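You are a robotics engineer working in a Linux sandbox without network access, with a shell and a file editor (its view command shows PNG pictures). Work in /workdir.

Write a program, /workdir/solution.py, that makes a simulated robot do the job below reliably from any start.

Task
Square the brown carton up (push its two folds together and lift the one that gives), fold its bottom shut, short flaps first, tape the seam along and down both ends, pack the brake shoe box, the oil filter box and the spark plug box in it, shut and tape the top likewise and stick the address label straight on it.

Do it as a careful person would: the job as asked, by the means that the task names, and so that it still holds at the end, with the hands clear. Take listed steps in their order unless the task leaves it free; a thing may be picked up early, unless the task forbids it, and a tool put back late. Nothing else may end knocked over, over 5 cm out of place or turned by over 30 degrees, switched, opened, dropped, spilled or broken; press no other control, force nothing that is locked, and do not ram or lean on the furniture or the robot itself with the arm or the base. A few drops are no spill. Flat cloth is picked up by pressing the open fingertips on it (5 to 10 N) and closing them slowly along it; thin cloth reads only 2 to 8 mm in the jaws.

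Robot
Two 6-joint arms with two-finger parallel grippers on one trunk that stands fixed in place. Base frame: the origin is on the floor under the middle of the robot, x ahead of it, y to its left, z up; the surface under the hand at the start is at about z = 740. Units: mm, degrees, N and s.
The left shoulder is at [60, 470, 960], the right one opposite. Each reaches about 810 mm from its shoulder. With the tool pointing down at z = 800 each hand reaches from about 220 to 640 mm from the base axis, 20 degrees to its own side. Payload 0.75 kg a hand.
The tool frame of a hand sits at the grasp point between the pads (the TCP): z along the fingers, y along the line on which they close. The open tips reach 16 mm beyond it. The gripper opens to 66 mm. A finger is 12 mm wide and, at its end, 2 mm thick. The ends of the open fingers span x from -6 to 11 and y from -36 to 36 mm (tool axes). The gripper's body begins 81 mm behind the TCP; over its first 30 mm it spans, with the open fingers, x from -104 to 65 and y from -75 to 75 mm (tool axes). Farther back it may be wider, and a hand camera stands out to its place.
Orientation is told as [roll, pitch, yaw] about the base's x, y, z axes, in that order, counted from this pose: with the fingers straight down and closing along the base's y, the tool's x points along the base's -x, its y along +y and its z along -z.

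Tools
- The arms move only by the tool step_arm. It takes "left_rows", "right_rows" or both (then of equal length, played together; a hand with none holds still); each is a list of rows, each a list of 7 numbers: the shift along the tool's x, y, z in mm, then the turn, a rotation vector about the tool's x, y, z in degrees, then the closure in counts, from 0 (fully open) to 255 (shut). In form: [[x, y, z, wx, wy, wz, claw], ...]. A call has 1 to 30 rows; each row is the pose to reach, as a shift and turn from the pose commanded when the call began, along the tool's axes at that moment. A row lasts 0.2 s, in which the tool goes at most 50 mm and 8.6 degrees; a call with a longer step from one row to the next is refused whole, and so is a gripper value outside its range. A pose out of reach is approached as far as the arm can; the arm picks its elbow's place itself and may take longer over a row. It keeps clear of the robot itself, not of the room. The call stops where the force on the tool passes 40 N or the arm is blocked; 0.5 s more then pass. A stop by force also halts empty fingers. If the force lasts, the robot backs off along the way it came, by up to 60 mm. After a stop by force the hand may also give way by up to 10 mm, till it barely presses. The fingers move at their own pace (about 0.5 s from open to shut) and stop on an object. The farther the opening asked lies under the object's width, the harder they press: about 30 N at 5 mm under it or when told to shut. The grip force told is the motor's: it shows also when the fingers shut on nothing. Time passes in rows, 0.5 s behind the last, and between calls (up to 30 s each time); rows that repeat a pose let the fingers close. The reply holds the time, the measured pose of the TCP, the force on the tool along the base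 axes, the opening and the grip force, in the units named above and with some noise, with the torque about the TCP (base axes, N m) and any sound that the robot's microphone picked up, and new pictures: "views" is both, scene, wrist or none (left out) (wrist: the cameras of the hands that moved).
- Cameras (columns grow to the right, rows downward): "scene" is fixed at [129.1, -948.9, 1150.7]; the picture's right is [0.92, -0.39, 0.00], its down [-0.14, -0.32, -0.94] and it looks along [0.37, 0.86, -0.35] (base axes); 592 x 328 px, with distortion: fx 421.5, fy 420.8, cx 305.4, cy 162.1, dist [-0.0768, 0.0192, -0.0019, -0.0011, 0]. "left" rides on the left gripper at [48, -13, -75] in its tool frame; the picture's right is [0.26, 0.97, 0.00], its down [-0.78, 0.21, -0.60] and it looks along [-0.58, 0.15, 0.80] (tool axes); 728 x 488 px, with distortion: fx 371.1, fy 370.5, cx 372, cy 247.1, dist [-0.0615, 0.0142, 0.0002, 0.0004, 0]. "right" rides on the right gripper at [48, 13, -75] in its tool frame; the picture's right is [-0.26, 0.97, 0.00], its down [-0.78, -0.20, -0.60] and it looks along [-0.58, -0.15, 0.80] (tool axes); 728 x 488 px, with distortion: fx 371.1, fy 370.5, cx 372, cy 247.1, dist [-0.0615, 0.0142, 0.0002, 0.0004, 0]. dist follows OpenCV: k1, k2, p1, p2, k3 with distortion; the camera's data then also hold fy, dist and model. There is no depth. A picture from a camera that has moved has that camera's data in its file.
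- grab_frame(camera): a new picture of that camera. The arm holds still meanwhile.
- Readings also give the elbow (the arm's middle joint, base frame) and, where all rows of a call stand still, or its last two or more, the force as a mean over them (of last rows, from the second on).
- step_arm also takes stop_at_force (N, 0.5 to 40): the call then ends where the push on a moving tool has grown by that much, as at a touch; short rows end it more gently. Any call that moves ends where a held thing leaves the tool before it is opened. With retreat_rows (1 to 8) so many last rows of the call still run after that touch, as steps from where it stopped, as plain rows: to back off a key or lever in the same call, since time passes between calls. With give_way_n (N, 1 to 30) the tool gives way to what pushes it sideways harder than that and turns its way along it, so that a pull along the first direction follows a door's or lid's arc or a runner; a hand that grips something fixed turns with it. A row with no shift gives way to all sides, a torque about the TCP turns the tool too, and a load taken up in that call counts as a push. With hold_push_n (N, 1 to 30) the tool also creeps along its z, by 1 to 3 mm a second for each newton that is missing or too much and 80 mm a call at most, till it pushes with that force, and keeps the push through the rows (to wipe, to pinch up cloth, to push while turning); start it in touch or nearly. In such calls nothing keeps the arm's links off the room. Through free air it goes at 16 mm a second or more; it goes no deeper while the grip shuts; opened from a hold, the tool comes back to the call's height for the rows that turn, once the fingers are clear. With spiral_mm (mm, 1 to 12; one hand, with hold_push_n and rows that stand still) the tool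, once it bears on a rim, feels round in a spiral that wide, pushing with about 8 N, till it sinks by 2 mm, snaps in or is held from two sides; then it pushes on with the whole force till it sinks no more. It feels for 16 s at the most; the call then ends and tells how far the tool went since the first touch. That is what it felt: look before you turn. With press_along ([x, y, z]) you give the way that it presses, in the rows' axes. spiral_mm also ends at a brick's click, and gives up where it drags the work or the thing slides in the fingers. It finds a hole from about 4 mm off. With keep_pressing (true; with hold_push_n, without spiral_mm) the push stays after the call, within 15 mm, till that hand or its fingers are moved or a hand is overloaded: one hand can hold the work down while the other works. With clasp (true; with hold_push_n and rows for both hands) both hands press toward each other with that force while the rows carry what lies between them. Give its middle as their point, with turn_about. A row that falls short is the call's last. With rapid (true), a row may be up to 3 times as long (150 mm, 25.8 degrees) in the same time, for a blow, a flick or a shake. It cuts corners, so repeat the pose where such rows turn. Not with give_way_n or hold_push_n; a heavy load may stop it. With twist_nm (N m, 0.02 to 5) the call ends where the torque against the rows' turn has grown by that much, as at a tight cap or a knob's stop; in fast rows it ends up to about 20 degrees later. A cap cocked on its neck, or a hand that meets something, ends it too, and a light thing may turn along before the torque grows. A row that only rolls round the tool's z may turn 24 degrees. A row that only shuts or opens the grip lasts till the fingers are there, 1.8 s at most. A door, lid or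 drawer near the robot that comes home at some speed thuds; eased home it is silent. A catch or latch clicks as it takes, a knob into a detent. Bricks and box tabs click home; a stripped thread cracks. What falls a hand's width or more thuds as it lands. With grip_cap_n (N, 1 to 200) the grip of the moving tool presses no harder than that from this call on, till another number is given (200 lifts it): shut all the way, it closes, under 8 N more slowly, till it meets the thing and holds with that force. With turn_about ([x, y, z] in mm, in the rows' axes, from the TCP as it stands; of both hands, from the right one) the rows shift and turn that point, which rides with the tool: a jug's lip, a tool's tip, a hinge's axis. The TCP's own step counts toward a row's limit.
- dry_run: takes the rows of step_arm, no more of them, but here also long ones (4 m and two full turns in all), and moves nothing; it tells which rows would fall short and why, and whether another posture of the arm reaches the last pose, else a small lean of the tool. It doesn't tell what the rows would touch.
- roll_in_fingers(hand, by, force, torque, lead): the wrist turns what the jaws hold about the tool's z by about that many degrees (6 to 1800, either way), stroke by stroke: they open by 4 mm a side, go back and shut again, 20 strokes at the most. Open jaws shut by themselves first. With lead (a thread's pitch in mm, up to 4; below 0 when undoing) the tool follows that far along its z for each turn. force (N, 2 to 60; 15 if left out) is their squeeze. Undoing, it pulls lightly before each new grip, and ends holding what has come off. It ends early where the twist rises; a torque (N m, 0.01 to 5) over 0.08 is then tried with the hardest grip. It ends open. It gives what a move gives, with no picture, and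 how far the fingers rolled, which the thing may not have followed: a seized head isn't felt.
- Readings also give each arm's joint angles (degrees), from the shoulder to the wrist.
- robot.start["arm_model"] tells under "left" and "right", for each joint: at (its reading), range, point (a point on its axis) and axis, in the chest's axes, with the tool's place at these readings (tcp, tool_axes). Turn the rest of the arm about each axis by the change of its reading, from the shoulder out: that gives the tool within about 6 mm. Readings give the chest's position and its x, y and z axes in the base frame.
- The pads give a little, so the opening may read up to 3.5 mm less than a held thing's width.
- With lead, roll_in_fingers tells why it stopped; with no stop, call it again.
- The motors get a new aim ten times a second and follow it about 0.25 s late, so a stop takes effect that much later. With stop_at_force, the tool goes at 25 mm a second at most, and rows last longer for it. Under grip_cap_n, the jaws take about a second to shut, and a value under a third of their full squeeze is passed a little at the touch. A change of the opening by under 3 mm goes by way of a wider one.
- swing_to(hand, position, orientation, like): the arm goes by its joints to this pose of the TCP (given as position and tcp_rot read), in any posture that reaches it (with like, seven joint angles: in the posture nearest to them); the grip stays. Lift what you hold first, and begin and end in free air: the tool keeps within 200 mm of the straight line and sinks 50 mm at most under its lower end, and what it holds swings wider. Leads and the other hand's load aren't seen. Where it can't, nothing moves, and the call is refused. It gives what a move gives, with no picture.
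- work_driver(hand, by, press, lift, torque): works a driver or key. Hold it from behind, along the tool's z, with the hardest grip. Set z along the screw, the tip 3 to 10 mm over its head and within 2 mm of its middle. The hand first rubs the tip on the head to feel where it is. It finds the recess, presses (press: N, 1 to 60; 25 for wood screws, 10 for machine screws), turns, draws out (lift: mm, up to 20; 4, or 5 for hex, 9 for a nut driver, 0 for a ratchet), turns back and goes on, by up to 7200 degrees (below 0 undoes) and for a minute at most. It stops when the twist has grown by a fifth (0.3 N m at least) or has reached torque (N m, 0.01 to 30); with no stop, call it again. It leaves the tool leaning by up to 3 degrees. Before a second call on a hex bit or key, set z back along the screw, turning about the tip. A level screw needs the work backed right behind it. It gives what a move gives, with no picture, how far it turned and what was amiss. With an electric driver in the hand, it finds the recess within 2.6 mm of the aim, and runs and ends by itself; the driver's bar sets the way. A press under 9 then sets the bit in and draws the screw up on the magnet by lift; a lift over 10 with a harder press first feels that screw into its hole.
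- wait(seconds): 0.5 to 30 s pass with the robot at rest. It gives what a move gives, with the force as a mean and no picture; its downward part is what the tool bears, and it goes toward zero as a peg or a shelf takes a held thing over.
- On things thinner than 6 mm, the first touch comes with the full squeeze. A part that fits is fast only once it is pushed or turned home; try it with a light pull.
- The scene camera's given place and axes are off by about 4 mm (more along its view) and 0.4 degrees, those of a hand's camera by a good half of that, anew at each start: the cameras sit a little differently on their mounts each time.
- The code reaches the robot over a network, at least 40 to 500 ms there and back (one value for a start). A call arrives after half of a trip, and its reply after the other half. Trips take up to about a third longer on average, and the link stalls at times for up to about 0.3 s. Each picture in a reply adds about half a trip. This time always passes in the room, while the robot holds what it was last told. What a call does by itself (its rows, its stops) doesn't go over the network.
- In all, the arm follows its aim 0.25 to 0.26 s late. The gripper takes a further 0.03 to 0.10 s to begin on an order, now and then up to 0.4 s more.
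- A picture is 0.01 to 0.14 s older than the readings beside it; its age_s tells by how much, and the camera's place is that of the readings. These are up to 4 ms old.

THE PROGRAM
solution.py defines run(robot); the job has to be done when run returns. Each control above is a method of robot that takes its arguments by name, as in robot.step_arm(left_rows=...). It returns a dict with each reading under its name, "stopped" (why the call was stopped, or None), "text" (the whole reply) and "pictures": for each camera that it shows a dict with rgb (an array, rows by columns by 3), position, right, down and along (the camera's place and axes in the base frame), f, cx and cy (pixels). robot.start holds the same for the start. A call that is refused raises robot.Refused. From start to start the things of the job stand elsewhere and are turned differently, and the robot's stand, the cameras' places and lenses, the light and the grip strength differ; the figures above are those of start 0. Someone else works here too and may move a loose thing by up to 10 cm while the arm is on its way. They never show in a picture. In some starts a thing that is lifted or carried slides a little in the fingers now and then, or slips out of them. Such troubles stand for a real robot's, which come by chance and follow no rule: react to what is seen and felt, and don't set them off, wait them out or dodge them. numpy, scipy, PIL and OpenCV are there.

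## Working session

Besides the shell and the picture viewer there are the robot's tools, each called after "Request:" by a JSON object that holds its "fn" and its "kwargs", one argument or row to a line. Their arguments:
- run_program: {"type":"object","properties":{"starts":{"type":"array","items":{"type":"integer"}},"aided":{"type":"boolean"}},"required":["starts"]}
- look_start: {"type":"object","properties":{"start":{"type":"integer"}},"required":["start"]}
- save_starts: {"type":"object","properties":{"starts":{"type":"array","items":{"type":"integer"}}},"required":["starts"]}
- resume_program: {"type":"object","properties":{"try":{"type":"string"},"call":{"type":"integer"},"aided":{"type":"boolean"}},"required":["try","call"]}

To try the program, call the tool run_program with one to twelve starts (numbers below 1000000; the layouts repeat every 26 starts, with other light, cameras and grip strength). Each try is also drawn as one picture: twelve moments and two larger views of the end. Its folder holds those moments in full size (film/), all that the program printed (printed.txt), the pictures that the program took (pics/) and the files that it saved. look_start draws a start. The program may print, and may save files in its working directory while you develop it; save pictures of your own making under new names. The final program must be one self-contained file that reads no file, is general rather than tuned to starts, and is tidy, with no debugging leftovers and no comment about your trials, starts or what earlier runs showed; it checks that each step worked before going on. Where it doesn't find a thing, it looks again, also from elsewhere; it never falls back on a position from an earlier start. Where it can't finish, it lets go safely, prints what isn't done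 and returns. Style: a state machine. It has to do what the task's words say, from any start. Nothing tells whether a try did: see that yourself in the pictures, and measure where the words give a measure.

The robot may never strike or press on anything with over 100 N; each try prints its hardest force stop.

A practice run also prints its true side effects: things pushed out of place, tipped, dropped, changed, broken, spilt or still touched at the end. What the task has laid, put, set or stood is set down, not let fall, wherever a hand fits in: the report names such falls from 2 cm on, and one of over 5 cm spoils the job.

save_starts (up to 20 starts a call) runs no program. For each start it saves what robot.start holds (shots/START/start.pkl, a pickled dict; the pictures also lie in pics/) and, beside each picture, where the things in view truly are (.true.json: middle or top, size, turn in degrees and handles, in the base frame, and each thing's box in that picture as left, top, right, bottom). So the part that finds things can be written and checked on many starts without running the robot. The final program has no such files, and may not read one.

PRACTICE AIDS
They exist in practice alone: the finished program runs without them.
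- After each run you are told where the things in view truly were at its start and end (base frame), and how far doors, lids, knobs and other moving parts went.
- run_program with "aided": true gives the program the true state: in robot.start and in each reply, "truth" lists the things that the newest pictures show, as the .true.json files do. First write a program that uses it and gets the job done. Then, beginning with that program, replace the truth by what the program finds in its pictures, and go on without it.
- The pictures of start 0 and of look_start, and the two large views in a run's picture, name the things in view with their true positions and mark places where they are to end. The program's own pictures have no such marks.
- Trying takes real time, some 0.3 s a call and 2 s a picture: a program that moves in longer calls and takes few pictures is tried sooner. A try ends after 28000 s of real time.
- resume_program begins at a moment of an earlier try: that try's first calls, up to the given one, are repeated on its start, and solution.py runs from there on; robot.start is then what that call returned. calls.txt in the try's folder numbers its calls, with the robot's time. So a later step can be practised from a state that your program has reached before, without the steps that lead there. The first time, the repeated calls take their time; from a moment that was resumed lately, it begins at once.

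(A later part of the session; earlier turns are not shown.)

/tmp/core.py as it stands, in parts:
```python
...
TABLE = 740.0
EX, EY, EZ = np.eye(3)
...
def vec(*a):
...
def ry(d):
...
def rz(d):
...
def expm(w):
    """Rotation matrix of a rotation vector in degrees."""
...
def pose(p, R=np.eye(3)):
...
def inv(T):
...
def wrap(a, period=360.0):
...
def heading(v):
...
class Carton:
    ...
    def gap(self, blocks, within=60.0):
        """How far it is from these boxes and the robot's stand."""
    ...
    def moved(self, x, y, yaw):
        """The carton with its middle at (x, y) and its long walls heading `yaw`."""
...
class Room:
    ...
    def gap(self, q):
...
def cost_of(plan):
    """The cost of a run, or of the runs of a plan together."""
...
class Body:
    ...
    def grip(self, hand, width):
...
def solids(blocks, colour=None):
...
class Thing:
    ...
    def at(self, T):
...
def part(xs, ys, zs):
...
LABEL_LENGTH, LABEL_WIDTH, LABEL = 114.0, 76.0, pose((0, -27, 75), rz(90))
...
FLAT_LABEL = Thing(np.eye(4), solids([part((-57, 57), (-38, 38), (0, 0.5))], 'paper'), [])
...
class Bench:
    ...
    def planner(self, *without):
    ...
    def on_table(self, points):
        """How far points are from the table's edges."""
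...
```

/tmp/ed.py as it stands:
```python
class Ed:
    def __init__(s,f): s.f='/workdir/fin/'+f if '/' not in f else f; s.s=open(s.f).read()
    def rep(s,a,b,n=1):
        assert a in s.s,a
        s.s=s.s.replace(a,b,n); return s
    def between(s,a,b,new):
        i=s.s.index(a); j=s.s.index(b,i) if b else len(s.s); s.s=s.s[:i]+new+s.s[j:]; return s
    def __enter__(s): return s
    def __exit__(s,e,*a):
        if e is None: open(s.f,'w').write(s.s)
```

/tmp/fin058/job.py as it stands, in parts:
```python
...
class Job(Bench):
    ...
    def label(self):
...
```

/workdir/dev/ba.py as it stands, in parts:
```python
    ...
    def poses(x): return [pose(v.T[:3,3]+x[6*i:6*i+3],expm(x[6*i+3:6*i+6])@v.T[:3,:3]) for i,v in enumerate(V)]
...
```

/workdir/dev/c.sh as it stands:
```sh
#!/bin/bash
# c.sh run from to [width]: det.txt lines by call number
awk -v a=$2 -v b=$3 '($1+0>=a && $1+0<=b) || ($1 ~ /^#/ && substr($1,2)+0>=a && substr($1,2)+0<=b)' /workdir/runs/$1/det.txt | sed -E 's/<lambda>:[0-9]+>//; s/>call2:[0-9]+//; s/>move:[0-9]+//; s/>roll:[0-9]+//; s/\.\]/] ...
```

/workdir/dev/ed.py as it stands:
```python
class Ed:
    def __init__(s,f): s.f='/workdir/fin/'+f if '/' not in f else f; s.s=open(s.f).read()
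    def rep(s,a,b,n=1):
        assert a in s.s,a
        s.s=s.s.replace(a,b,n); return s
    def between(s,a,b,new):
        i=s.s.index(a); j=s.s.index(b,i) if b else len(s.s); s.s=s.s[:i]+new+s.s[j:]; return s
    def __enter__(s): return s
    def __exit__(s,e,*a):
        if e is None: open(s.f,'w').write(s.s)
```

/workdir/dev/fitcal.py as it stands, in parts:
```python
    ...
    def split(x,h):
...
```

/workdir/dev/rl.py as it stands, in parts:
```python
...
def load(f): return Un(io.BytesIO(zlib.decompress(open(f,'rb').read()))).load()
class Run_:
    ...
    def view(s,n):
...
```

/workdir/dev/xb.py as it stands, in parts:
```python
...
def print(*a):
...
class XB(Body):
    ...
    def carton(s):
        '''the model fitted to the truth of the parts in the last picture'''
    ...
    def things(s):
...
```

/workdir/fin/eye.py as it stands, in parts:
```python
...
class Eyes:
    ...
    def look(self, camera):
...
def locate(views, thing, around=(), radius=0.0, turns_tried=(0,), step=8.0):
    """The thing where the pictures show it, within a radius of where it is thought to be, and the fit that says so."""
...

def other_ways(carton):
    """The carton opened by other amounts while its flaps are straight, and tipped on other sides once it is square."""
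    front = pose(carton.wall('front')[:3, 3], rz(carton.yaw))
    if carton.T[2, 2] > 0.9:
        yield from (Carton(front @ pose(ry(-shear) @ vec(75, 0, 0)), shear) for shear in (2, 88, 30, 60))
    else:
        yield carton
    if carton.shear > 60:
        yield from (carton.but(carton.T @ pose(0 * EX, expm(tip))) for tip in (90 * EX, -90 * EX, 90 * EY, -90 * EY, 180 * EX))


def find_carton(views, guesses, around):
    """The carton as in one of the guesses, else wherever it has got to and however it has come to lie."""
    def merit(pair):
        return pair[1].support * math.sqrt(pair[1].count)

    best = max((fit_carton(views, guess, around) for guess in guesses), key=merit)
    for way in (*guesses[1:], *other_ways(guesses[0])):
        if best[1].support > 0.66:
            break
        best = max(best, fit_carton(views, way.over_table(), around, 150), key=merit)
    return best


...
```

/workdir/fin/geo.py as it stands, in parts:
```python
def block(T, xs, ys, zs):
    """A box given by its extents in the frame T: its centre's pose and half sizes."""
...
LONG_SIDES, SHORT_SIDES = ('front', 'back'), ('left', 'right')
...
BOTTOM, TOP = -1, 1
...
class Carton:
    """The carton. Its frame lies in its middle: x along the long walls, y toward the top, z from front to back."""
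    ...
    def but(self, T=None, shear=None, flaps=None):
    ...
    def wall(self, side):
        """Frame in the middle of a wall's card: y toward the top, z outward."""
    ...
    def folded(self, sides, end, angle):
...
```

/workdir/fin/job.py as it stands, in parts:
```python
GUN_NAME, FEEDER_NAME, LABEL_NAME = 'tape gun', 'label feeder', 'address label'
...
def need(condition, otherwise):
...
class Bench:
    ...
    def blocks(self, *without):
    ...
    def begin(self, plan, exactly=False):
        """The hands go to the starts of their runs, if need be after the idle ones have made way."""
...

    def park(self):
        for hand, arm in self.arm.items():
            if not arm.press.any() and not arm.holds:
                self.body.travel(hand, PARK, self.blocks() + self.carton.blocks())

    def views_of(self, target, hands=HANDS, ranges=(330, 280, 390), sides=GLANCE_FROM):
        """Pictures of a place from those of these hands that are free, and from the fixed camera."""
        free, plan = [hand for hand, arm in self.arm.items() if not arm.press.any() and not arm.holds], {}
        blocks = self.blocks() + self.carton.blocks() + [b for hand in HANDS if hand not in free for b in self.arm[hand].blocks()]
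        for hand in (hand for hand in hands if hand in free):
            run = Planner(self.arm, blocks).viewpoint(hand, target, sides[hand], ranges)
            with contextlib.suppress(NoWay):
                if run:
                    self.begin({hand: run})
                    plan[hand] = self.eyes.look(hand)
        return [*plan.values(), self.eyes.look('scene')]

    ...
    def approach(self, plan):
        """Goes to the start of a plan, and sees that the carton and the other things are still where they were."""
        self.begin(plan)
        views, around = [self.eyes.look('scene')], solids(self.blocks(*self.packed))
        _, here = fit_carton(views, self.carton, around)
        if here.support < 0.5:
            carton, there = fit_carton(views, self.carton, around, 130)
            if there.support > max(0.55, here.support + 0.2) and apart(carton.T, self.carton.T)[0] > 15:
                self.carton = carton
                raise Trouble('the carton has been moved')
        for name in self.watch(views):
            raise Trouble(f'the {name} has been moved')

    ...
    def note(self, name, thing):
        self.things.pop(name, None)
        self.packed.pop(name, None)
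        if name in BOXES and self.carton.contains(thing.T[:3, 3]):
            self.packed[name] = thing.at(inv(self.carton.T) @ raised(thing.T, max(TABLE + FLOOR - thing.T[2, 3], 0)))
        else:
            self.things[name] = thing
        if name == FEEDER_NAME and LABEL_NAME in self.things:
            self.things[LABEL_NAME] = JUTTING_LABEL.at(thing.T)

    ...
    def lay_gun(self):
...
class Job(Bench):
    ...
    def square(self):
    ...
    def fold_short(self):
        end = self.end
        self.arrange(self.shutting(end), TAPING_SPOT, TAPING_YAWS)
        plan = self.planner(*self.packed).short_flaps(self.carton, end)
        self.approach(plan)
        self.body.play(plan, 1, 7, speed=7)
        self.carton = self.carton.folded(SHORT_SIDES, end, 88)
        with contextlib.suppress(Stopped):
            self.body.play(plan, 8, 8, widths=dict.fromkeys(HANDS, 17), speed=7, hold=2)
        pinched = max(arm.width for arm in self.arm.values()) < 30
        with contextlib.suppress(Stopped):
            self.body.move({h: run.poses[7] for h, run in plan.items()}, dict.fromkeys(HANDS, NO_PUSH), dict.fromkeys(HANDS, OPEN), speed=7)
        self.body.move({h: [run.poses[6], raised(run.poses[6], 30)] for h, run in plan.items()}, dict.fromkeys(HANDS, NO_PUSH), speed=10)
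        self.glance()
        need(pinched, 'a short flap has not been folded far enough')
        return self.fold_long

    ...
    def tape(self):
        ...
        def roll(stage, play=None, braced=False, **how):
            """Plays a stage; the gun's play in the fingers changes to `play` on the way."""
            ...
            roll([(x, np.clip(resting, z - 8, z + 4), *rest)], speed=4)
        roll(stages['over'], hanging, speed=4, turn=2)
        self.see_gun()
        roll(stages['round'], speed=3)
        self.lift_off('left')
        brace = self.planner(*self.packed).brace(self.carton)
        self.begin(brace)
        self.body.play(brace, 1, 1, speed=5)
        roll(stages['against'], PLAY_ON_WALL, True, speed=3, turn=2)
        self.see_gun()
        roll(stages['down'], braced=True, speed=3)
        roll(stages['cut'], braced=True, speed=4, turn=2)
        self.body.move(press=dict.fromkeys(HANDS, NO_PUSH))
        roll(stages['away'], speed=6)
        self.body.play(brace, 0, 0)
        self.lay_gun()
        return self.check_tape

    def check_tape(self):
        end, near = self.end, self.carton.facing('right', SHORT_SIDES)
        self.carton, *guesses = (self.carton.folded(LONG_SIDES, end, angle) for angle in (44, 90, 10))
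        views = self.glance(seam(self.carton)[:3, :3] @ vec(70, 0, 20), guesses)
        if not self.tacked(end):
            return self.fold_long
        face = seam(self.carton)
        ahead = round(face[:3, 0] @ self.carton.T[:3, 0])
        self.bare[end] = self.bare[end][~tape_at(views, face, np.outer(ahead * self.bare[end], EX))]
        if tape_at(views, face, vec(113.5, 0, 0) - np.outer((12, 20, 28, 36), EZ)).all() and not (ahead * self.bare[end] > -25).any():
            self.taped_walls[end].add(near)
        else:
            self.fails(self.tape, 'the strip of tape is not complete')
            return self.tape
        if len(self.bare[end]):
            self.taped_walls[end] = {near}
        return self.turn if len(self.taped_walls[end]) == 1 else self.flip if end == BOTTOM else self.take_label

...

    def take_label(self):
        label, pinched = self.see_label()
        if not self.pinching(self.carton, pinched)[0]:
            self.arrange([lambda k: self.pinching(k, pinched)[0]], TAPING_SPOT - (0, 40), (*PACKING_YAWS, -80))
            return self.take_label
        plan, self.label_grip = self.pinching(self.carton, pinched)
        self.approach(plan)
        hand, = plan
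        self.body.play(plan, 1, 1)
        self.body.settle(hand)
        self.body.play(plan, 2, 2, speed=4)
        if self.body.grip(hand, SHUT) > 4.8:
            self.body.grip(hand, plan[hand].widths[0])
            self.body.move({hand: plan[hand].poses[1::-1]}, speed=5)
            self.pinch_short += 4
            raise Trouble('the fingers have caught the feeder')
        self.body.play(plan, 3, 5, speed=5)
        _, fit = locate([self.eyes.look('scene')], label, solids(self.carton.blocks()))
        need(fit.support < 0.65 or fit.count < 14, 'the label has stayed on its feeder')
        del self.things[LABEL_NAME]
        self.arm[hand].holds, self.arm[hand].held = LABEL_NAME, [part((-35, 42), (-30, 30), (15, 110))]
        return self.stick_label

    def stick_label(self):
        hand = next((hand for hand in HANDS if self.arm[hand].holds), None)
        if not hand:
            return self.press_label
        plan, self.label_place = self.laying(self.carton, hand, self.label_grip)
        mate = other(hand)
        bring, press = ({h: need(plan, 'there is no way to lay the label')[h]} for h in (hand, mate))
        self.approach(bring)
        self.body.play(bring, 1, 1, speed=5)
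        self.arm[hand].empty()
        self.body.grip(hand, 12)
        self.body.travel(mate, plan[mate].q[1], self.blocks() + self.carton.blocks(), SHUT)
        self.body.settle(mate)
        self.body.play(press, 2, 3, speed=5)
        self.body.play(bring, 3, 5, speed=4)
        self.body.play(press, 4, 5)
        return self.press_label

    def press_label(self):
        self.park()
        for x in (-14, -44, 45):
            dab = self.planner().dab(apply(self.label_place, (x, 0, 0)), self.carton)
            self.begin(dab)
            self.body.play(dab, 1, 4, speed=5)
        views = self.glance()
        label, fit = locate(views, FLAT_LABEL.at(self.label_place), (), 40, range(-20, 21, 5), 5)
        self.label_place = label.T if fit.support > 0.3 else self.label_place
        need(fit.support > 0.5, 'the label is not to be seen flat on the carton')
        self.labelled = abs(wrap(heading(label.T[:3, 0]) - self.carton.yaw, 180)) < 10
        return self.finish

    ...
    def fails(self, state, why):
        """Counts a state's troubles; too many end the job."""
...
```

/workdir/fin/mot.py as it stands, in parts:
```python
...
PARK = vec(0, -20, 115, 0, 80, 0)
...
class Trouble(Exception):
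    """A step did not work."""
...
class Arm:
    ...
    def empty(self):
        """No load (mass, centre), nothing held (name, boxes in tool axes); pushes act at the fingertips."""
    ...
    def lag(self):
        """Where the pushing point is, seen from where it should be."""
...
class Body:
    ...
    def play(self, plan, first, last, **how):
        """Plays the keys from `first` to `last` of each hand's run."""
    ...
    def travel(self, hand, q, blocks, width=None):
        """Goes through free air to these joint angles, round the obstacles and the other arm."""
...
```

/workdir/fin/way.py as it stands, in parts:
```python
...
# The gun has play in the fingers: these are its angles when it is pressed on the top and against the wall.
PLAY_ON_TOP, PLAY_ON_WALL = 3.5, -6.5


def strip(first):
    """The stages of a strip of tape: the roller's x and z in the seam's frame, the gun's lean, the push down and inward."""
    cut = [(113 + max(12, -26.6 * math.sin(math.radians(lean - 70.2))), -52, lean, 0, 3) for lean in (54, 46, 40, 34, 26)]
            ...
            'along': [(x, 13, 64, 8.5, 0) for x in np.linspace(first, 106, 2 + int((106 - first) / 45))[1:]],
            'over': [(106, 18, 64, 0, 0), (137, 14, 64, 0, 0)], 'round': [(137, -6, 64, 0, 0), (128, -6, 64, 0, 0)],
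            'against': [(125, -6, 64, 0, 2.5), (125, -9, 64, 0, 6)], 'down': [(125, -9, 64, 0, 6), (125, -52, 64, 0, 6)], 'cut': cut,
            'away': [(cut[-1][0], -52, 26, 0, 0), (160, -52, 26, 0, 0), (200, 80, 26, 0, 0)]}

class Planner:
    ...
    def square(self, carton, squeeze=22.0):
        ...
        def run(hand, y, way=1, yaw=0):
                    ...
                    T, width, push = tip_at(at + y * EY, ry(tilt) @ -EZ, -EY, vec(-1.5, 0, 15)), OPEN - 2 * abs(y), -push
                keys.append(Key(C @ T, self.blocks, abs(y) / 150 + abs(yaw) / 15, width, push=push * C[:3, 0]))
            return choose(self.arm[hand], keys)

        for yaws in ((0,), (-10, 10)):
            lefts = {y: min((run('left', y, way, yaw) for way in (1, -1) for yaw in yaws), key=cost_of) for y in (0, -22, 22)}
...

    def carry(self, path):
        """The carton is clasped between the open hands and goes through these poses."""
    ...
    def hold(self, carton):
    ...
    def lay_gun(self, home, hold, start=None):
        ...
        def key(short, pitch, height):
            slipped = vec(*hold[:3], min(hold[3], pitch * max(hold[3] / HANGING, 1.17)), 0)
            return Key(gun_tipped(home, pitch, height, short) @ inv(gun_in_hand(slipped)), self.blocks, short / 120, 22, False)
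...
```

```bash
cd /workdir/dev; ./c.sh 063_start69 206 212 330; ./c.sh 063_start71 110 115 330;  ./c.sh 063_start30 111 117 330; ./c.sh 063_start33 105 111 330; ./c.sh 063_start53 154 160 330; grep -n -B3 -A3 "TROUBLE a short" ../runs/063_start75/out.txt | cut -c1-200; grep -n "^21[01]\|^113\|^115" ../runs/063_start{69,71,30}/calls.txt | cut -c1-250
```

```text
206 t594 fold_short:2319>approach:1881>begin:1832>travel:751 rows16 | l at[391 13 952] lag[-1.1 1.3 0.2]  F[-7 9 -3] w66.0
207 t599 fold_short:2319>approach:1881>begin:1832>travel:751 rows21 | r at[ 289 -296 992] lag[-1.7 0 -2.2]  F[-4 -1 -4] w66.0
208 t604 fold_short:2319>approach:1881>begin:1832>travel:751 rows21 | r at[ 309 -308 951] lag[-1.6 0.3 -1.5]  F[-5 -3 -2] w66.0
 #210 STOP stopped in row 30 (right hand): the force on the tool passed its limit at 44 N (the readings are from after th in fold_short:2320
 #210 TROUBLE stopped in row 30 (right hand): the force on the tool passed its limit at 44 N  fold_short:2320>play:703>send:726
210 t611 fold_short:2320 rows30 stopped in row 30 (right hand): the force on the tool passed its limit at 44 N  | l at[426 -57 926] lag[0 0 0]  F[ 8 -8 6] w65.7 | r at[ 359 -248 925] lag[0 0 0]  F[4 3 4] w65.8
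211 t612 recover:2582>let_go:2561 rows1 | l at[426 -57 935] lag[0.9 0.4 8.7]  F[ 0 2 -2] w65.7 | r at[ 358 -248 928] lag[-0.7 0.6 3.9]  F[ 1 -0 -0] w65.7
212 t614 recover:2582>let_go:2565>grip:729 rows4 | l at[427 -57 936] lag[ 1.6 0.7 10.1]  F[ 0 2 -2] w65.7
110 t317 fold_short:2319>approach:1881>begin:1832>travel:751 rows13 | l at[431 72 952] lag[ 0.4 1.1 -0.8]  F[-10 7 -2] w66.0
111 t321 fold_short:2319>approach:1881>begin:1832>travel:751 rows16 | r at[ 355 -247 953] lag[-0.2 0.1 0.1]  F[ 1 -0 4] w65.6
 #113 STOP stopped in row 23 (right hand): the force on the tool passed its limit at 40 N (the readings are from after th in fold_short:2320
 #113 TROUBLE stopped in row 23 (right hand): the force on the tool passed its limit at 40 N  fold_short:2320>play:703>send:726
113 t326 fold_short:2320 rows24 stopped in row 23 (right hand): the force on the tool passed its limit at 40 N  | l at[437 8 927] lag[0 0 0]  F[-10 12 -2] w65.9 | r at[ 413 -192 921] lag[0 0 0]  F[4 3 5] w65.5
114 t327 recover:2582>let_go:2561 rows1 | l at[437 7 928] lag[-0.8 -0.6 1.8]  F[ 0 2 -2] w65.8 | r at[ 415 -193 924] lag[ 2.4 -1.5 2.8]  F[ 1 2 -0] w65.5
115 t328 recover:2582>let_go:2565>grip:729 rows4 | l at[436 7 929] lag[-0.9 -0.5 2.4]  F[ 0 2 -3] w65.8
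111 t324 fold_short:2319>approach:1881>begin:1832>travel:751 rows22 | l at[ 312 19 1104] lag[ 0.2 0.6 -1.9]  F[-6 6 -3] w65.7
112 t329 fold_short:2319>approach:1881>begin:1832>travel:751 rows22 | l at[393 33 957] lag[0.8 1.2 0.9]  F[-8 8 -2] w65.7
113 t333 fold_short:2319>approach:1881>begin:1832>travel:751 rows14 | r at[ 352 -295 952] lag[ 0.2 -0.1 -0.4]  F[-0 -1 3] w66.0
 #115 STOP stopped in row 25 (right hand): the force on the tool passed its limit at 40 N (the readings are from after th in fold_short:2320
 #115 TROUBLE stopped in row 25 (right hand): the force on the tool passed its limit at 40 N  fold_short:2320>play:703>send:726
115 t339 fold_short:2320 rows26 stopped in row 25 (right hand): the force on the tool passed its limit at 40 N  | l at[406 -25 924] lag[0 0 0]  F[ 8 -11 5] w66.0 | r at[ 396 -229 927] lag[0 0 0]  F[-5 -3 2] w65.7
116 t340 recover:2582>let_go:2561 rows1 | l at[406 -24 933] lag[0 1.1 9 ]  F[-1 4 -2] w65.3 | r at[ 397 -228 929] lag[0.6 0.2 2.3]  F[-1 -2 -1] w65.7
117 t342 recover:2582>let_go:2565>grip:729 rows4 | l at[406 -24 935] lag[ 0.2 1.2 10.6]  F[-2 4 -2] w65.3
105 t293 fold_short:2319>approach:1881>begin:1832>travel:751 rows23 | l at[442 72 953] lag[-0.7 1.2 0.1]  F[-10 8 -3] w66.0
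106 t297 fold_short:2319>approach:1881>begin:1832>travel:751 rows16 | r at[ 340 -242 953] lag[ 0.8 -1.9 0.4]  F[2 0 2] w65.6
108 t303 fold_short:2320 rows25 | l at[433 -7 871] lag[ 3.6 -0.2 6.5] p[ 0 0 -2] F[ 4 -4 10] w66.0 | r at[ 396 -189 882] lag[ 2.4 -0.8 3.1] p[ 0 0 -2] F[-2 -4 4] w65.6
 #109 STOP stopped in row 5 (right hand): the held thing left the tool; the commanded pose is now the measured one in fold_short:2323
109 t304 fold_short:2323 rows5 stopped in row 5 (right hand): the held thing left the tool; the commanded pose is now the measured one | l at[438 6 868] lag[0 0 0]  F[ 9 -10 1] w19.0 | r at[ 388 -198 879] lag[0 0 0]  F[-4 -4 -1] w20.1
110 t306 fold_short:2326 rows3 | l at[433 -10 887] lag[ 2.9 -3.4 22.6]  F[ 10 -10 1] w66.0 | r at[ 397 -184 888] lag[3.5 4.4 8.9]  F[-5 -6 1] w66.0
111 t308 fold_short:2327 rows7 | l at[426 -10 944] lag[-3.3 -1.5 16.9]  F[ 0 1 -5] w65.6 | r at[ 395 -182 944] lag[1.4 4.2 7.4]  F[-0 1 -6] w66.0
154 t429 fold_short:2319>approach:1881>begin:1832>travel:751 rows15 | l at[459 64 955] lag[ 0.4 -0.1 2.3]  F[-7 4 -1] w66.0
155 t433 fold_short:2319>approach:1881>begin:1832>travel:751 rows14 | r at[ 336 -247 953] lag[-1.4 -1.9 0.7]  F[1 0 3] w66.0
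157 t439 fold_short:2320 rows25 | l at[436 -6 867] lag[0.5 0.5 1.7] p[ 0 0 -2] F[ 2 -2 5] w66.0 | r at[ 385 -185 881] lag[ 2.6 -0.9 2.3] p[ 0 0 -2] F[2 0 6] w66.0
 #158 STOP stopped in row 5 (right hand): the held thing left the tool; the commanded pose is now the measured one in fold_short:2323
158 t441 fold_short:2323 rows5 stopped in row 5 (right hand): the held thing left the tool; the commanded pose is now the measured one | l at[437 6 866] lag[0 0 0]  F[ 5 -6 0] w16.5 | r at[ 381 -197 879] lag[0 0 0]  F[-5 -5 -0] w20.2
159 t442 fold_short:2326 rows3 | l at[439 -9 882] lag[ 3.9 -1.8 16.9]  F[ 11 -12 0] w65.6 | r at[ 386 -182 887] lag[4 1.8 8.1]  F[-4 -6 1] w65.8
160 t444 fold_short:2327 rows7 | l at[439 -6 944] lag[ 4.4 2.4 17.4]  F[-3 2 -4] w65.6 | r at[ 386 -179 944] lag[2.7 3 6.9]  F[-0 1 -4] w65.8
71-#355 t1041 cpu135 == fold_short
72-  #360 STOP stopped in row 5 (left hand): the held thing left the tool; the commanded pose is now the measured one in <lambda>:2728>fold_short:2323>move:699>call2:2668
73-  #369 fit_carton r0.0 0.81 n399 moved [-2.6 -6. ] 3 (320,2,94) back[ 4.4  2.9 -0.7] front[4.5 0.2 0.3] lt 88/72 rt 88/85 ft -38/-39 shear 87/88 bt -36/-39
74:  #369 TROUBLE a short flap has not been folded far enough fold_short:2329>need:1789
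75-  #379 fit_carton r0.0 0.82 n414 moved [0.2 0.2] -0 (320,2,93) back[ 4.8  2.4 -0.7] front[4.6 1.1 0.3] lt 88/72 rt 88/85 ft -38/-39 shear 87/88 bt -35/-39
76-#379 t1092 cpu139 == fold_short
77-  #384 STOP stopped in row 4 (right hand): the held thing left the tool; the commanded pose is now the measured one in <lambda>:2728>fold_short:2323>move:699>call2:2668
../runs/063_start69/calls.txt:113:113 315.4 s step_arm
../runs/063_start69/calls.txt:115:115 316.2 s grab_frame
../runs/063_start69/calls.txt:210:210 611.3 s step_arm
../runs/063_start69/calls.txt:211:211 612.3 s step_arm
../runs/063_start71/calls.txt:113:113 326.2 s step_arm
../runs/063_start71/calls.txt:115:115 328.3 s step_arm
../runs/063_start71/calls.txt:210:210 558.9 s step_arm
../runs/063_start71/calls.txt:211:211 562.7 s step_arm
../runs/063_start30/calls.txt:113:113 332.8 s step_arm
../runs/063_start30/calls.txt:115:115 339.3 s step_arm
../runs/063_start30/calls.txt:210:210 588.9 s step_arm
../runs/063_start30/calls.txt:211:211 589.1 s grab_frame
```

```bash
cd /workdir/dev; python3 - <<'E'
from ed import *
with Ed('job.py') as e:
    e.rep('''    def park(self):
        for hand, arm in self.arm.items():
            if not arm.press.any() and not arm.holds:
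                self.body.travel(hand, PARK, self.blocks() + self.carton.blocks())
''','''    def free_hands(self):
        return [hand for hand, arm in self.arm.items() if not arm.press.any() and not arm.holds]

    def park(self, but=()):
        for hand in (hand for hand in self.free_hands() if hand not in but):
            self.body.travel(hand, PARK, self.blocks() + self.carton.blocks())
''')
    e.rep("free, plan = [hand for hand, arm in self.arm.items() if not arm.press.any() and not arm.holds], {}","free, plan = self.free_hands(), {}")
    e.rep('''        self.begin(plan)
        views, around = [self.eyes.look('scene')]''','''        with contextlib.suppress(NoWay):
            self.park(but=need(plan, 'the arms find no way to do it'))
        self.begin(plan)
        views, around = [self.eyes.look('scene')]''')
    e.between("        self.body.play(plan, 3, 5, speed=5)\n        _, fit = locate([self.eyes.look('scene')], label","    def stick_label",'''        self.arm[hand].holds, self.arm[hand].held = LABEL_NAME, [part((-35, 42), (-30, 30), (15, 110))]
        self.body.play(plan, 3, 5, speed=5)
        lifted = block(plan[hand].poses[5] @ inv(plan[hand].poses[2]) @ label.T, (-80, 80), (-60, 60), (-35, 15))
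        _, fit = locate([self.eyes.look('scene')], label, solids([*self.carton.blocks(), lifted]))
        if fit.support > 0.75 and fit.count > 20:
            self.arm[hand].empty()
            raise Trouble('the label has stayed on its feeder')
        return self.stick_label

''')
    e.rep('''    def take_label(self):
        label, pinched''','''    def take_label(self):
        if any(arm.holds for arm in self.arm.values()):
            return self.stick_label
        label, pinched''')
    e.rep('''        self.label_place = label.T if fit.support > 0.3 else self.label_place
        need(''','''        if fit.support < 0.3 and self.troubles['press_label'] % 2:
            self.fails(self.press_label, 'the label is not on the carton')
            return self.take_label
        self.label_place = label.T if fit.support > 0.3 else self.label_place
        need(''')
    e.rep("if name == FEEDER_NAME and LABEL_NAME in self.things:","if name == FEEDER_NAME:")
    # short flaps
    e.rep('''        self.body.play(plan, 1, 7, speed=7)
        self.carton = self.carton.folded(SHORT_SIDES, end, 88)
''','''        self.body.play(plan, 1, 4, speed=7)
        self.carton = self.carton.but(flaps={(side, end): max(self.carton.flaps[side, end], 35) for side in SHORT_SIDES})
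        self.body.play(plan, 5, 7, speed=7)
        self.carton = self.carton.folded(SHORT_SIDES, end, 88)
''')
    e.rep('''    def check_tape(self):
''','''    def check_tape(self):
        if self.arm['right'].holds:
            self.lay_gun()
''')
    e.rep('''        roll(stages['against'], PLAY_ON_WALL, True, speed=3, turn=2)
''','''        roll(stages['against'], PLAY_ON_WALL, True, speed=3, turn=2)
        if arm.lag()[2] > 5:
            roll(stages['off the edge'], braced=True, speed=4)
''')
with Ed('way.py') as e:
    e.between("            'over': [(106","            'away'",'''            'over': [(106, 18, 64, 0, 0), (137, 14, 64, 0, 0)], 'round': [(137, -10, 64, 0, 0), (128, -10, 64, 0, 0)],
            'against': [(125, -10, 64, 0, 2.5), (125, -11, 64, 0, 6)], 'down': [(125, -52, 64, 0, 6)], 'cut': cut,
            'off the edge': [(140, -4, 64, 0, 0), (152, -10, 64, 0, 0), (152, -28, 64, 0, 0), (126, -28, 64, 0, 0), (125, -28, 64, 0, 6)],
''')
    e.rep("slipped = vec(*hold[:3], min(","slipped = vec(*hold[:2], max(hold[2], 20), min(")
with Ed('eye.py') as e:
    e.between('def other_ways(carton):','def find_carton','''def other_ways(carton):
    """The carton opened by other amounts while its flaps are straight, and tipped on other sides once it is square."""
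    front, shut = pose(carton.wall('front')[:3, 3], rz(carton.yaw)), carton.flaps['front', BOTTOM] > 80
    if carton.T[2, 2] > 0.9 and not shut:
        yield from (Carton(front @ pose(ry(-shear) @ vec(75, 0, 0)), shear) for shear in (2, 88, 30, 60))
    else:
        yield from (carton.but(shear=shear) for shear in ((carton.shear,) if shut else (87, 72, 102)))
    if carton.shear > 60:
        tips = [90 * EX, -90 * EX, 90 * EY, -90 * EY] + [180 * EX] * bool(shut)
        yield from (carton.but(carton.T @ pose(0 * EX, expm(tip))) for tip in tips)


''')
E
sed -n '/    def but/,/    def moved/p;/    def folded/,/    def /p' ../fin/geo.py; sed -n '/    def tape(self, carton/,/    def carry_gun/p' ../fin/way.py; grep -n "LABEL_NAME" ../fin/job.py; sed -n '/    def blocks/,/    def /p' ../fin/mot.py
```

```text
    def but(self, T=None, shear=None, flaps=None):
        return Carton(self.T if T is None else T, self.shear if shear is None else shear, {**self.flaps, **(flaps or {})})

    def wall(self, side):
        """Frame in the middle of a wall's card: y toward the top, z outward."""
        if side not in self.walls:
            u = ry(-self.shear) @ EX
            at, out = (-WIDE / 2 * u, -EZ) if side in LONG_SIDES else (LONG / 2 * EX, cross(EY, u))
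            sign = 1 if side in ('front', 'right') else -1
            self.walls[side] = self.T @ pose(sign * (at + 2 * out), aim(sign * out, EY))
        return self.walls[side]

    def flap(self, side, end, angle=None):
        """Frame on a flap's crease: y toward its free edge, z outward."""
        angle = self.flaps[side, end] if angle is None else angle
        crease = 50.8 if side in LONG_SIDES else 46.8
        return self.wall(side) @ pose((0, end * crease, 0), rz(90 - 90 * end) @ rx(-angle))

    def blocks(self, *without):
        """Its walls and flaps, leaving out the flaps named."""
        boxes = []
        for side in SIDES:
            half = LONG / 2 if side in LONG_SIDES else WIDE / 2
            boxes.append((self.wall(side), vec(half, TALL / 2, 1.5)))
            boxes += [(self.flap(side, end) @ pose(FLAP / 2 * EY), vec(half - 3, FLAP / 2, 1.5))
                      for end in (BOTTOM, TOP) if (side, end) not in without]
        return boxes

    def folded(self, sides, end, angle):
    def folded(self, sides, end, angle):
        return self.but(flaps={(side, end): angle for side in sides})
        return self.but(flaps={(side, end): angle for side in sides})


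    def facing(self, hand, sides=SIDES):
    def facing(self, hand, sides=SIDES):
        """The one of these walls that looks most toward the hand's side."""
        return max(sides, key=lambda side: self.wall(side)[1, 2] * SHOULDER[hand][1, 3])

    def lowest(self):
        return min(T[2, 3] - np.abs(T[2, :3]) @ half for T, half in self.blocks())

    def contains(self, point):
        """Whether a point lies within its walls, at any height."""
        x, _, z = apply(inv(self.T), point)
        return self.shear > 60 and abs(self.T[2, 1]) > 0.9 and abs(x) < LONG / 2 and abs(z) < WIDE / 2

    def rise(self, T):
        """How high a thing at this pose is lifted to be clear."""
        return 130 if self.contains(T[:3, 3]) else 70

    def gap(self, blocks, within=60.0):
        """How far it is from these boxes and the robot's stand."""
        points = np.array([apply(T, PANEL * half) for T, half in self.blocks()])
        return distances(points, [*blocks, ROBOT_STAND], within, -np.inf).min()

    def over_table(self, gap=0.0):
        return self.but(T=pose((TABLE + gap - self.lowest()) * EZ) @ self.T)

    def moved(self, x, y, yaw):
    def tape(self, carton, first, hold):
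        keys = [Key(gun_on(seam(carton), x, z, lean) @ inv(gun_in_hand(np.append(hold[:4], play))), self.blocks + carton.blocks(), width=22, touch=False)
                for x, z, lean, down, inward in sum(strip(first).values(), [])
                for play in [PLAY_ON_TOP if down else PLAY_ON_WALL if inward else hold[4]]]
        return self.together(right=keys)

    def carry_gun(self, goal, hold, blocks=()):
3:GUN_NAME, FEEDER_NAME, LABEL_NAME = 'tape gun', 'label feeder', 'address label'
98:            found = strayed(views, self.things[name], solids(self.blocks(name, LABEL_NAME, 'leaflet', *self.packed) + self.carton.blocks()))
144:            self.things[LABEL_NAME] = JUTTING_LABEL.at(thing.T)
454:        things[LABEL_NAME] = JUTTING_LABEL.at(things[FEEDER_NAME].T)
696:        planner = self.planner(LABEL_NAME, *self.packed)
702:        planner, best = self.planner(LABEL_NAME, *self.packed), (math.inf, None, None)
742:        self.arm[hand].holds, self.arm[hand].held = LABEL_NAME, [part((-35, 42), (-30, 30), (15, 110))]
799:            if arm.holds not in (GUN_NAME, LABEL_NAME) or arm is right and dropped:
    def blocks(self):
        held = [(self.goal @ T, half) for T, half in self.held]
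        return hand_blocks(self.goal, self.width) + link_blocks(self.shoulder, self.q) + held

    def step(self, q, way, press=NO_PUSH):
```

```bash
cd /workdir/dev; python3 - <<'E'
from ed import *
with Ed('way.py') as e:
    e.rep("""            'off the edge': [(140, -4, 64, 0, 0), (152, -10, 64, 0, 0), (152, -28, 64, 0, 0), (126, -28, 64, 0, 0), (125, -28, 64, 0, 6)],
""","")
    e.rep("'down': [(125, -52, 64, 0, 6)], 'cut': cut,","\n            'down': [(125, -28, 64, 0, 6), (125, -52, 64, 0, 6)], 'cut': cut,")
    e.rep("(125, -11, 64, 0, 6)], \n","(125, -11, 64, 0, 6)],\n")
    e.rep("PLAY_ON_TOP, PLAY_ON_WALL = 3.5, -6.5\n","""PLAY_ON_TOP, PLAY_ON_WALL = 3.5, -6.5

# A stage that brings the roller onto the wall when it has stayed on the carton's edge.
OFF_THE_EDGE = [(140, -4, 64, 0, 0), (152, -10, 64, 0, 0), (152, -28, 64, 0, 0), (126, -28, 64, 0, 0), (125, -28, 64, 0, 6)]
""")
with Ed('job.py') as e:
    e.rep("stages['off the edge']","OFF_THE_EDGE")
    e.rep("""        self.arm[hand].empty()
        self.body.grip(hand, 12)
""","""        self.arm[hand].empty()
        self.things.pop(LABEL_NAME, None)
        self.body.grip(hand, 12)
""")
E
cat > t_tmp.py <<'E'
exec(open('/workdir/dev/rl.py').read())
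# label check on the recorded scene pictures
for s,n,ck in ((69,385,374),(33,574,562),(52,561,None),(75,555,None),(71,539,None),(30,548,None)):
    R=Run_(f'063_start{s}'); v=R.view(n); f=v.m['things'][FEEDER_NAME].T; label=FLAT_LABEL.at(f@LABEL)
    lifted=block(pose(100*EZ)@label.T@pose(5*EX),(-80, 80), (-60, 60), (-35, 15))
    out=[]
    for m in [n]+[k for k in R.ns if n-25<k<n and load(f'{R.d}/v{k:03d}.pk')['camera']=='scene'][-2:]:
        w=R.view(m)
        for ar in ([],[lifted]):
            _,fit=locate([w],label,solids(v.m['carton'].blocks()+ar)); out.append(f'{m}:{fit.support:.2f}/{fit.count}')
    print(s,out)
E
python3 t_tmp.py
```

```text
69 ['385:0.86/24', '385:0.00/0', '377:0.83/15', '377:0.00/0', '380:0.78/31', '380:0.00/0']
33 ['574:0.67/20', '574:0.00/0', '565:0.74/14', '565:0.00/0', '568:0.71/30', '568:0.00/0']
52 ['561:0.00/0', '561:0.00/0', '552:0.97/35', '552:0.97/35', '555:0.92/33', '555:0.92/33']
75 ['555:0.00/0', '555:0.00/0', '543:0.79/15', '543:0.79/15', '547:0.42/15', '547:0.42/15']
71 ['539:0.17/6', '539:0.00/0', '530:0.80/37', '530:0.61/14', '533:0.74/35', '533:0.61/14']
30 ['548:0.00/0', '548:0.00/0', '541:0.00/0', '541:0.00/0', '543:0.00/0', '543:0.00/0']
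```

```bash
cd /workdir/dev; cat > t_tmp.py <<'E'
exec(open('/workdir/dev/dck.py').read().split("if __name__")[0])
import sys
for seed in (116,147):
    J=pickle.load(open(f'/tmp/dj/{seed}_fail.pkl','rb'))
    for a in J.arm.values(): a.whim=0
    print(seed,'carton',J.carton.T[:2,3].round(),round(J.carton.yaw),{n[:7]:(t.T[:2,3].round().tolist(),round(heading(t.T[:3,0]))) for n,t in J.things.items()})
    P=J.planner(); blocks=J.blocks()
    for yaw in (-99,-93,-87,-80):
        print('yaw',yaw)
        for y in range(-130,-311,-30):
            row=[]
            for x in (315,330,345,360,380,400,420):
                k=J.carton.moved(x,y,yaw); g=min(k.gap(blocks),J.on_table(k.T[:3,3])-58)
                C = pose((*k.wall('front')[:2, 3], TABLE), rz(k.yaw))
                og=min(k.but(C @ pose(vec(0, 0, 3.5) + ry(-shear) @ vec(75, 0, 0)), shear).gap(blocks) for shear in (30,60,90))
                c=cost_of(P.square(k)) if g>0 else math.inf
                row.append(f'{g:4.0f}/{og:3.0f}/{c:4.0f}')
            print(y,' '.join(row),flush=True)
E
timeout 500 python3 t_tmp.py
```

```text
116 carton [ 329. -175.] -94 {'tape gu': ([363.0, -441.0], -5), 'label f': ([468.0, 181.0], -102), 'address': ([468.0, 181.0], -102), 'brake s': ([281.0, 283.0], -134), 'oil fil': ([415.0, 359.0], -6), 'leaflet': ([653.0, -202.0], -2), 'spark p': ([530.0, 350.0], 90)}
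yaw -99
-130   -7/ -4/ inf    8/ 11/ inf   23/ 26/ inf   38/ 41/ inf   57/ 60/ inf   60/ 60/ inf   60/ 60/ inf
-160   -7/ -4/ inf    8/ 11/ inf   23/ 26/ inf   25/ 41/ inf   28/ 50/ inf   31/ 52/ inf   33/ 55/ inf
-190   -9/ -4/ inf   -7/ 11/ inf   -6/ 22/ inf   -5/ 22/ inf   -1/ 25/ inf    1/ 27/ inf    3/ 29/ inf
-220  -11/ -4/ inf  -11/  7/ inf  -11/  7/ inf  -11/  7/ inf  -11/  9/ inf  -11/ 11/ inf  -11/ 13/ inf
-250  -11/ -5/ inf  -11/ -4/ inf  -11/ -3/ inf  -11/ -3/ inf  -11/ -3/ inf  -11/ -3/ inf  -11/ -1/ inf
-280  -11/-17/ inf  -11/-16/ inf  -11/-14/ inf  -11/-14/ inf  -11/-14/ inf  -11/-13/ inf  -11/-12/ inf
-310  -11/-29/ inf  -11/-26/ inf  -11/-25/ inf  -11/-24/ inf  -11/-24/ inf  -11/-24/ inf  -11/-21/ inf
yaw -93
-130   11/ 12/ inf   26/ 27/ inf   41/ 42/ inf   56/ 57/ inf   60/ 60/ inf   60/ 59/ inf   60/ 58/ inf
-160   11/ 12/  73   26/ 27/  44   30/ 42/ inf   31/ 54/ inf   32/ 54/ inf   34/ 56/ inf   34/ 56/ inf
-190   -1/ 12/ inf   -0/ 27/ inf    0/ 27/ inf    1/ 28/ inf    2/ 28/ inf    4/ 29/ inf    4/ 30/ inf
-220  -11/ 10/ inf  -11/ 11/ inf  -11/ 11/ inf  -11/ 12/ inf  -11/ 13/ inf  -11/ 13/ inf  -11/ 13/ inf
-250  -11/ -3/ inf  -11/ -3/ inf  -11/ -3/ inf  -11/ -2/ inf  -11/ -2/ inf  -11/  0/ inf  -11/  1/ inf
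-280  -11/-14/ inf  -11/-14/ inf  -11/-14/ inf  -11/-13/ inf  -11/-12/ inf  -11/-11/ inf  -11/-11/ inf
-310  -11/-24/ inf  -11/-24/ inf  -11/-24/ inf  -11/-24/ inf  -11/-23/ inf  -11/-23/ inf  -11/-22/ inf
yaw -87
-130   11/ 11/ inf   26/ 26/ inf   41/ 41/ inf   56/ 54/ inf   54/ 50/ inf   52/ 47/ inf   53/ 49/ inf
-160   11/ 11/ inf   26/ 26/ inf   31/ 41/ inf   30/ 52/ inf   29/ 51/ inf   29/ 51/ inf   30/ 52/ inf
-190    6/ 11/ inf    2/ 26/ inf    3/ 28/ inf    0/ 27/ inf    2/ 27/ inf   -1/ 26/ inf    0/ 26/ inf
-220  -11/ 11/ inf  -11/ 12/ inf  -11/ 14/ inf  -11/ 11/ inf  -11/ 12/ inf  -11/ 10/ inf  -11/ 10/ inf
-250  -11/  1/ inf  -11/ -2/ inf  -11/ -1/ inf  -11/ -3/ inf  -11/ -2/ inf  -11/ -3/ inf  -11/ -3/ inf
-280  -11/-10/ inf  -11/ -9/ inf  -11/-12/ inf  -11/-11/ inf  -11/-13/ inf  -11/-13/ inf  -11/-14/ inf
-310  -11/-22/ inf  -11/-21/ inf  -11/-22/ inf  -11/-22/ inf  -11/-23/ inf  -11/-24/ inf  -11/-24/ inf
yaw -80
-130   -9/ -9/ inf    6/  6/ inf   21/ 21/ 172   36/ 36/ 129   46/ 43/ inf   42/ 39/ inf   39/ 35/ inf
-160   -9/ -9/ inf    6/  6/ inf   21/ 21/ inf   25/ 36/ inf   24/ 46/ inf   22/ 44/ inf   19/ 42/ inf
-190   -9/ -9/ inf    2/  6/ inf    1/ 21/ inf    1/ 24/ inf   -4/ 23/ inf   -6/ 21/ inf   -7/ 19/ inf
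-220  -11/ -9/ inf  -11/  6/ inf  -11/ 11/ inf  -11/ 11/ inf  -11/  8/ inf  -11/  7/ inf  -11/  4/ inf
-250  -11/ -9/ inf  -11/  3/ inf  -11/ -3/ inf  -11/ -3/ inf  -11/ -3/ inf  -11/ -3/ inf  -11/ -3/ inf
-280  -11/ -9/ inf  -11/ -9/ inf  -11/ -8/ inf  -11/-13/ inf  -11/-13/ inf  -11/-14/ inf  -11/-15/ inf
-310  -11/-19/ inf  -11/-19/ inf  -11/-19/ inf  -11/-19/ inf  -11/-24/ inf  -11/-24/ inf  -11/-24/ inf
147 carton [ 335. -216.] -89 {'tape gu': ([360.0, -578.0], 10), 'label f': ([467.0, 68.0], -90), 'address': ([467.0, 68.0], -90), 'oil fil': ([287.0, 204.0], 67), 'leaflet': ([629.0, -252.0], 0), 'brake s': ([370.0, 330.0], 0), 'spark p': ([510.0, 270.0], 90)}
yaw -99
-130   -7/-32/ inf   -6/-32/ inf   -6/-36/ inf   -6/-36/ inf   -7/-37/ inf   -7/-37/ inf   -7/-36/ inf
-160   -7/ -6/ inf   -2/ -6/ inf   -5/-10/ inf   -5/-10/ inf   -5/-14/ inf   -5/-14/ inf   -6/-20/ inf
-190   -7/ -4/ inf    8/ 11/ inf   23/ 20/ inf   18/ 16/ inf   18/ 16/ inf   12/ 10/ inf   11/  7/ inf
-220   -7/ -4/ inf    8/ 11/ inf   23/ 26/ inf   38/ 41/ inf   45/ 43/ inf   42/ 40/ inf   38/ 36/ inf
-250   -7/ -4/ inf    8/ 11/ inf   23/ 26/ inf   38/ 41/ inf   54/ 60/ inf   58/ 60/ inf   47/ 47/ inf
-280   -7/ -4/ inf    8/ 11/ inf   19/ 26/ inf   23/ 41/ inf   25/ 47/ inf   28/ 50/ inf   28/ 47/ inf
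-310   -7/ -4/ inf   -8/ 11/ inf   -6/ 19/ inf   -5/ 22/ inf   -0/ 23/ inf    1/ 24/ inf   -1/ 26/ inf
yaw -93
-130   -7/-37/ inf   -7/-37/ inf   -7/-37/ inf   -7/-37/ inf   -7/-37/ inf   -7/-37/ inf   -7/-37/ inf
-160   -6/-14/ inf   -6/-14/ inf   -6/-15/ inf   -6/-15/ inf   -6/-17/ inf   -6/-18/ inf   -6/-18/ inf
-190   11/ 12/ 136   20/ 15/ inf   16/ 14/ inf   16/ 13/ inf   14/ 12/ inf   14/ 12/ inf   12/ 10/ inf
-220   11/ 12/ inf   26/ 27/ inf   41/ 42/ inf   46/ 43/ inf   44/ 42/ inf   44/ 42/ inf   42/ 40/ inf
-250   11/ 12/ inf   26/ 27/ inf   41/ 42/ inf   56/ 57/ inf   60/ 60/ inf   60/ 60/ inf   60/ 60/ inf
-280   11/ 12/ inf   26/ 27/ inf   32/ 42/ inf   33/ 54/ inf   33/ 55/ inf   32/ 54/ inf   35/ 57/ inf
-310    2/ 12/  57    2/ 26/ inf    3/ 28/ inf    6/ 28/ inf    3/ 28/ inf    2/ 28/ inf    6/ 31/ inf
yaw -87
-130   -7/-22/ inf   -7/-36/ inf   -7/-37/ inf   -7/-37/ inf   -7/-37/ inf   -7/-37/ inf   -7/-37/ inf
-160   -6/-21/ inf   -6/-25/ inf   -6/-25/ inf   -6/-25/ inf   -6/-25/ inf   -6/-24/ inf   -6/-23/ inf
-190    9/  5/ inf    9/  5/ inf    9/  5/ inf    9/  5/ inf    9/  5/ inf    9/  5/ inf   10/  6/ inf
-220   11/ 11/ inf   26/ 26/ inf   39/ 35/ inf   39/ 35/ inf   39/ 35/ inf   39/ 35/ inf   40/ 35/ inf
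-250   11/ 11/ inf   26/ 26/ inf   41/ 41/ inf   56/ 56/ inf   60/ 60/ inf   60/ 60/ inf   60/ 60/ inf
-280   11/ 11/ inf   26/ 26/ inf   41/ 41/ inf   40/ 56/ inf   37/ 59/ inf   37/ 59/ inf   35/ 57/ inf
-310   11/ 11/ inf   13/ 26/ inf   13/ 36/ inf   10/ 34/ inf    7/ 32/ inf    8/ 33/ inf    7/ 31/ inf
yaw -80
-130   -9/-12/ inf   -7/-20/ inf   -7/-30/ inf   -7/-37/ inf   -7/-37/ inf   -7/-37/ inf   -7/-37/ inf
-160   -9/ -9/ inf   -6/-16/ inf   -6/-26/ inf   -6/-37/ inf   -6/-37/ inf   -6/-37/ inf   -6/-33/ inf
-190   -9/ -9/ inf   -3/ -8/ inf   -3/ -8/ inf   -3/ -8/ inf   -3/ -8/ inf   -3/ -8/ inf   -3/ -8/ inf
-220   -9/ -9/ inf    6/  6/ inf   21/ 21/ inf   26/ 22/ inf   26/ 22/ inf   26/ 22/ inf   26/ 22/ inf
-250   -9/ -9/ inf    6/  6/ inf   21/ 21/ inf   36/ 36/ inf   56/ 52/ inf   56/ 52/ inf   47/ 52/ inf
-280   -9/ -9/ inf    6/  6/ inf   21/ 21/ inf   36/ 36/ inf   41/ 56/ inf   38/ 60/ inf   34/ 57/ inf
-310   -9/ -9/ inf    6/  6/ inf   18/ 21/ inf   15/ 36/ inf   12/ 36/ inf    8/ 33/ inf    5/ 30/ inf
```

```bash
cd /workdir/dev; python3 - <<'E'
from ed import *
with Ed('way.py') as e:
    e.between("        for yaws in ((0,), (-10, 10)):","    def carry(self, path)",'''        rights, best = functools.cache(lambda y: run('right', y)), None
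        for yaw in (0, 12, -12, 24, 36):
            for y in (0, -22, 22):
                if cost_of(best) > 25 + abs(yaw) and rights(y):
                    best = min(best, *({'left': run('left', y, way, yaw), 'right': rights(y)} for way in (1, -1)), key=cost_of)
        return best

''')
    e.rep("abs(y) / 150 + abs(yaw) / 15, width","abs(y) / 150 + (yaw / 25) ** 2, width")
E
cat > t_tmp.py <<'E'
exec(open('/workdir/dev/dck.py').read().split("if __name__")[0])
import sys
def info(p):
    if not p: return '     -      '
    T=p['left'].poses[3]; return f"{p['left'].cost:3.0f}+{p['right'].cost:3.0f}@{wrap(heading(T[:3,2])-K.yaw):3.0f} "
for seed,ys in ((116,(-130,-160,-175)),(147,(-190,-220,-250,-280))):
    J=pickle.load(open(f'/tmp/dj/{seed}_fail.pkl','rb'))
    for a in J.arm.values(): a.whim=0
    P=J.planner(); blocks=J.blocks(); t=time.time()
    for yaw in (-99,-93,-87):
        for y in ys:
            row=[]
            for x in (330,345,360,380,400):
                K=k=J.carton.moved(x,y,yaw)
                row.append(info(P.square(k)))
            print(seed,yaw,y,' '.join(row),flush=True)
    print(time.time()-t)
E
timeout 500 python3 t_tmp.py
```

```text
116 -99 -130      -            -            -            -            -      
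116 -99 -160      -            -            -            -            -      
116 -99 -175  41+ 11@ 12   60+ 11@ 24       -            -            -      
116 -93 -130      -            -            -            -            -      
116 -93 -160  26+ 18@  0       -            -            -            -      
116 -93 -175  18+ 21@  0       -            -            -            -      
116 -87 -130 101+  6@ 36   74+ 11@ 36  122+ 11@ 36       -            -      
116 -87 -160      -            -            -            -            -      
116 -87 -175      -            -            -            -            -      
3.900413751602173
147 -99 -190      -            -            -            -            -      
147 -99 -220      -            -            -            -            -      
147 -99 -250      -            -            -            -            -      
147 -99 -280      -            -            -            -            -      
147 -93 -190 181+ 11@ 12       -            -            -            -      
147 -93 -220      -            -            -            -            -      
147 -93 -250      -            -            -            -            -      
147 -93 -280      -            -            -            -            -      
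147 -87 -190      -            -            -            -            -      
147 -87 -220 151+ 10@ 36  102+ 10@ 36       -            -            -      
147 -87 -250      -            -            -            -            -      
147 -87 -280      -            -            -            -            -      
7.272530794143677
```

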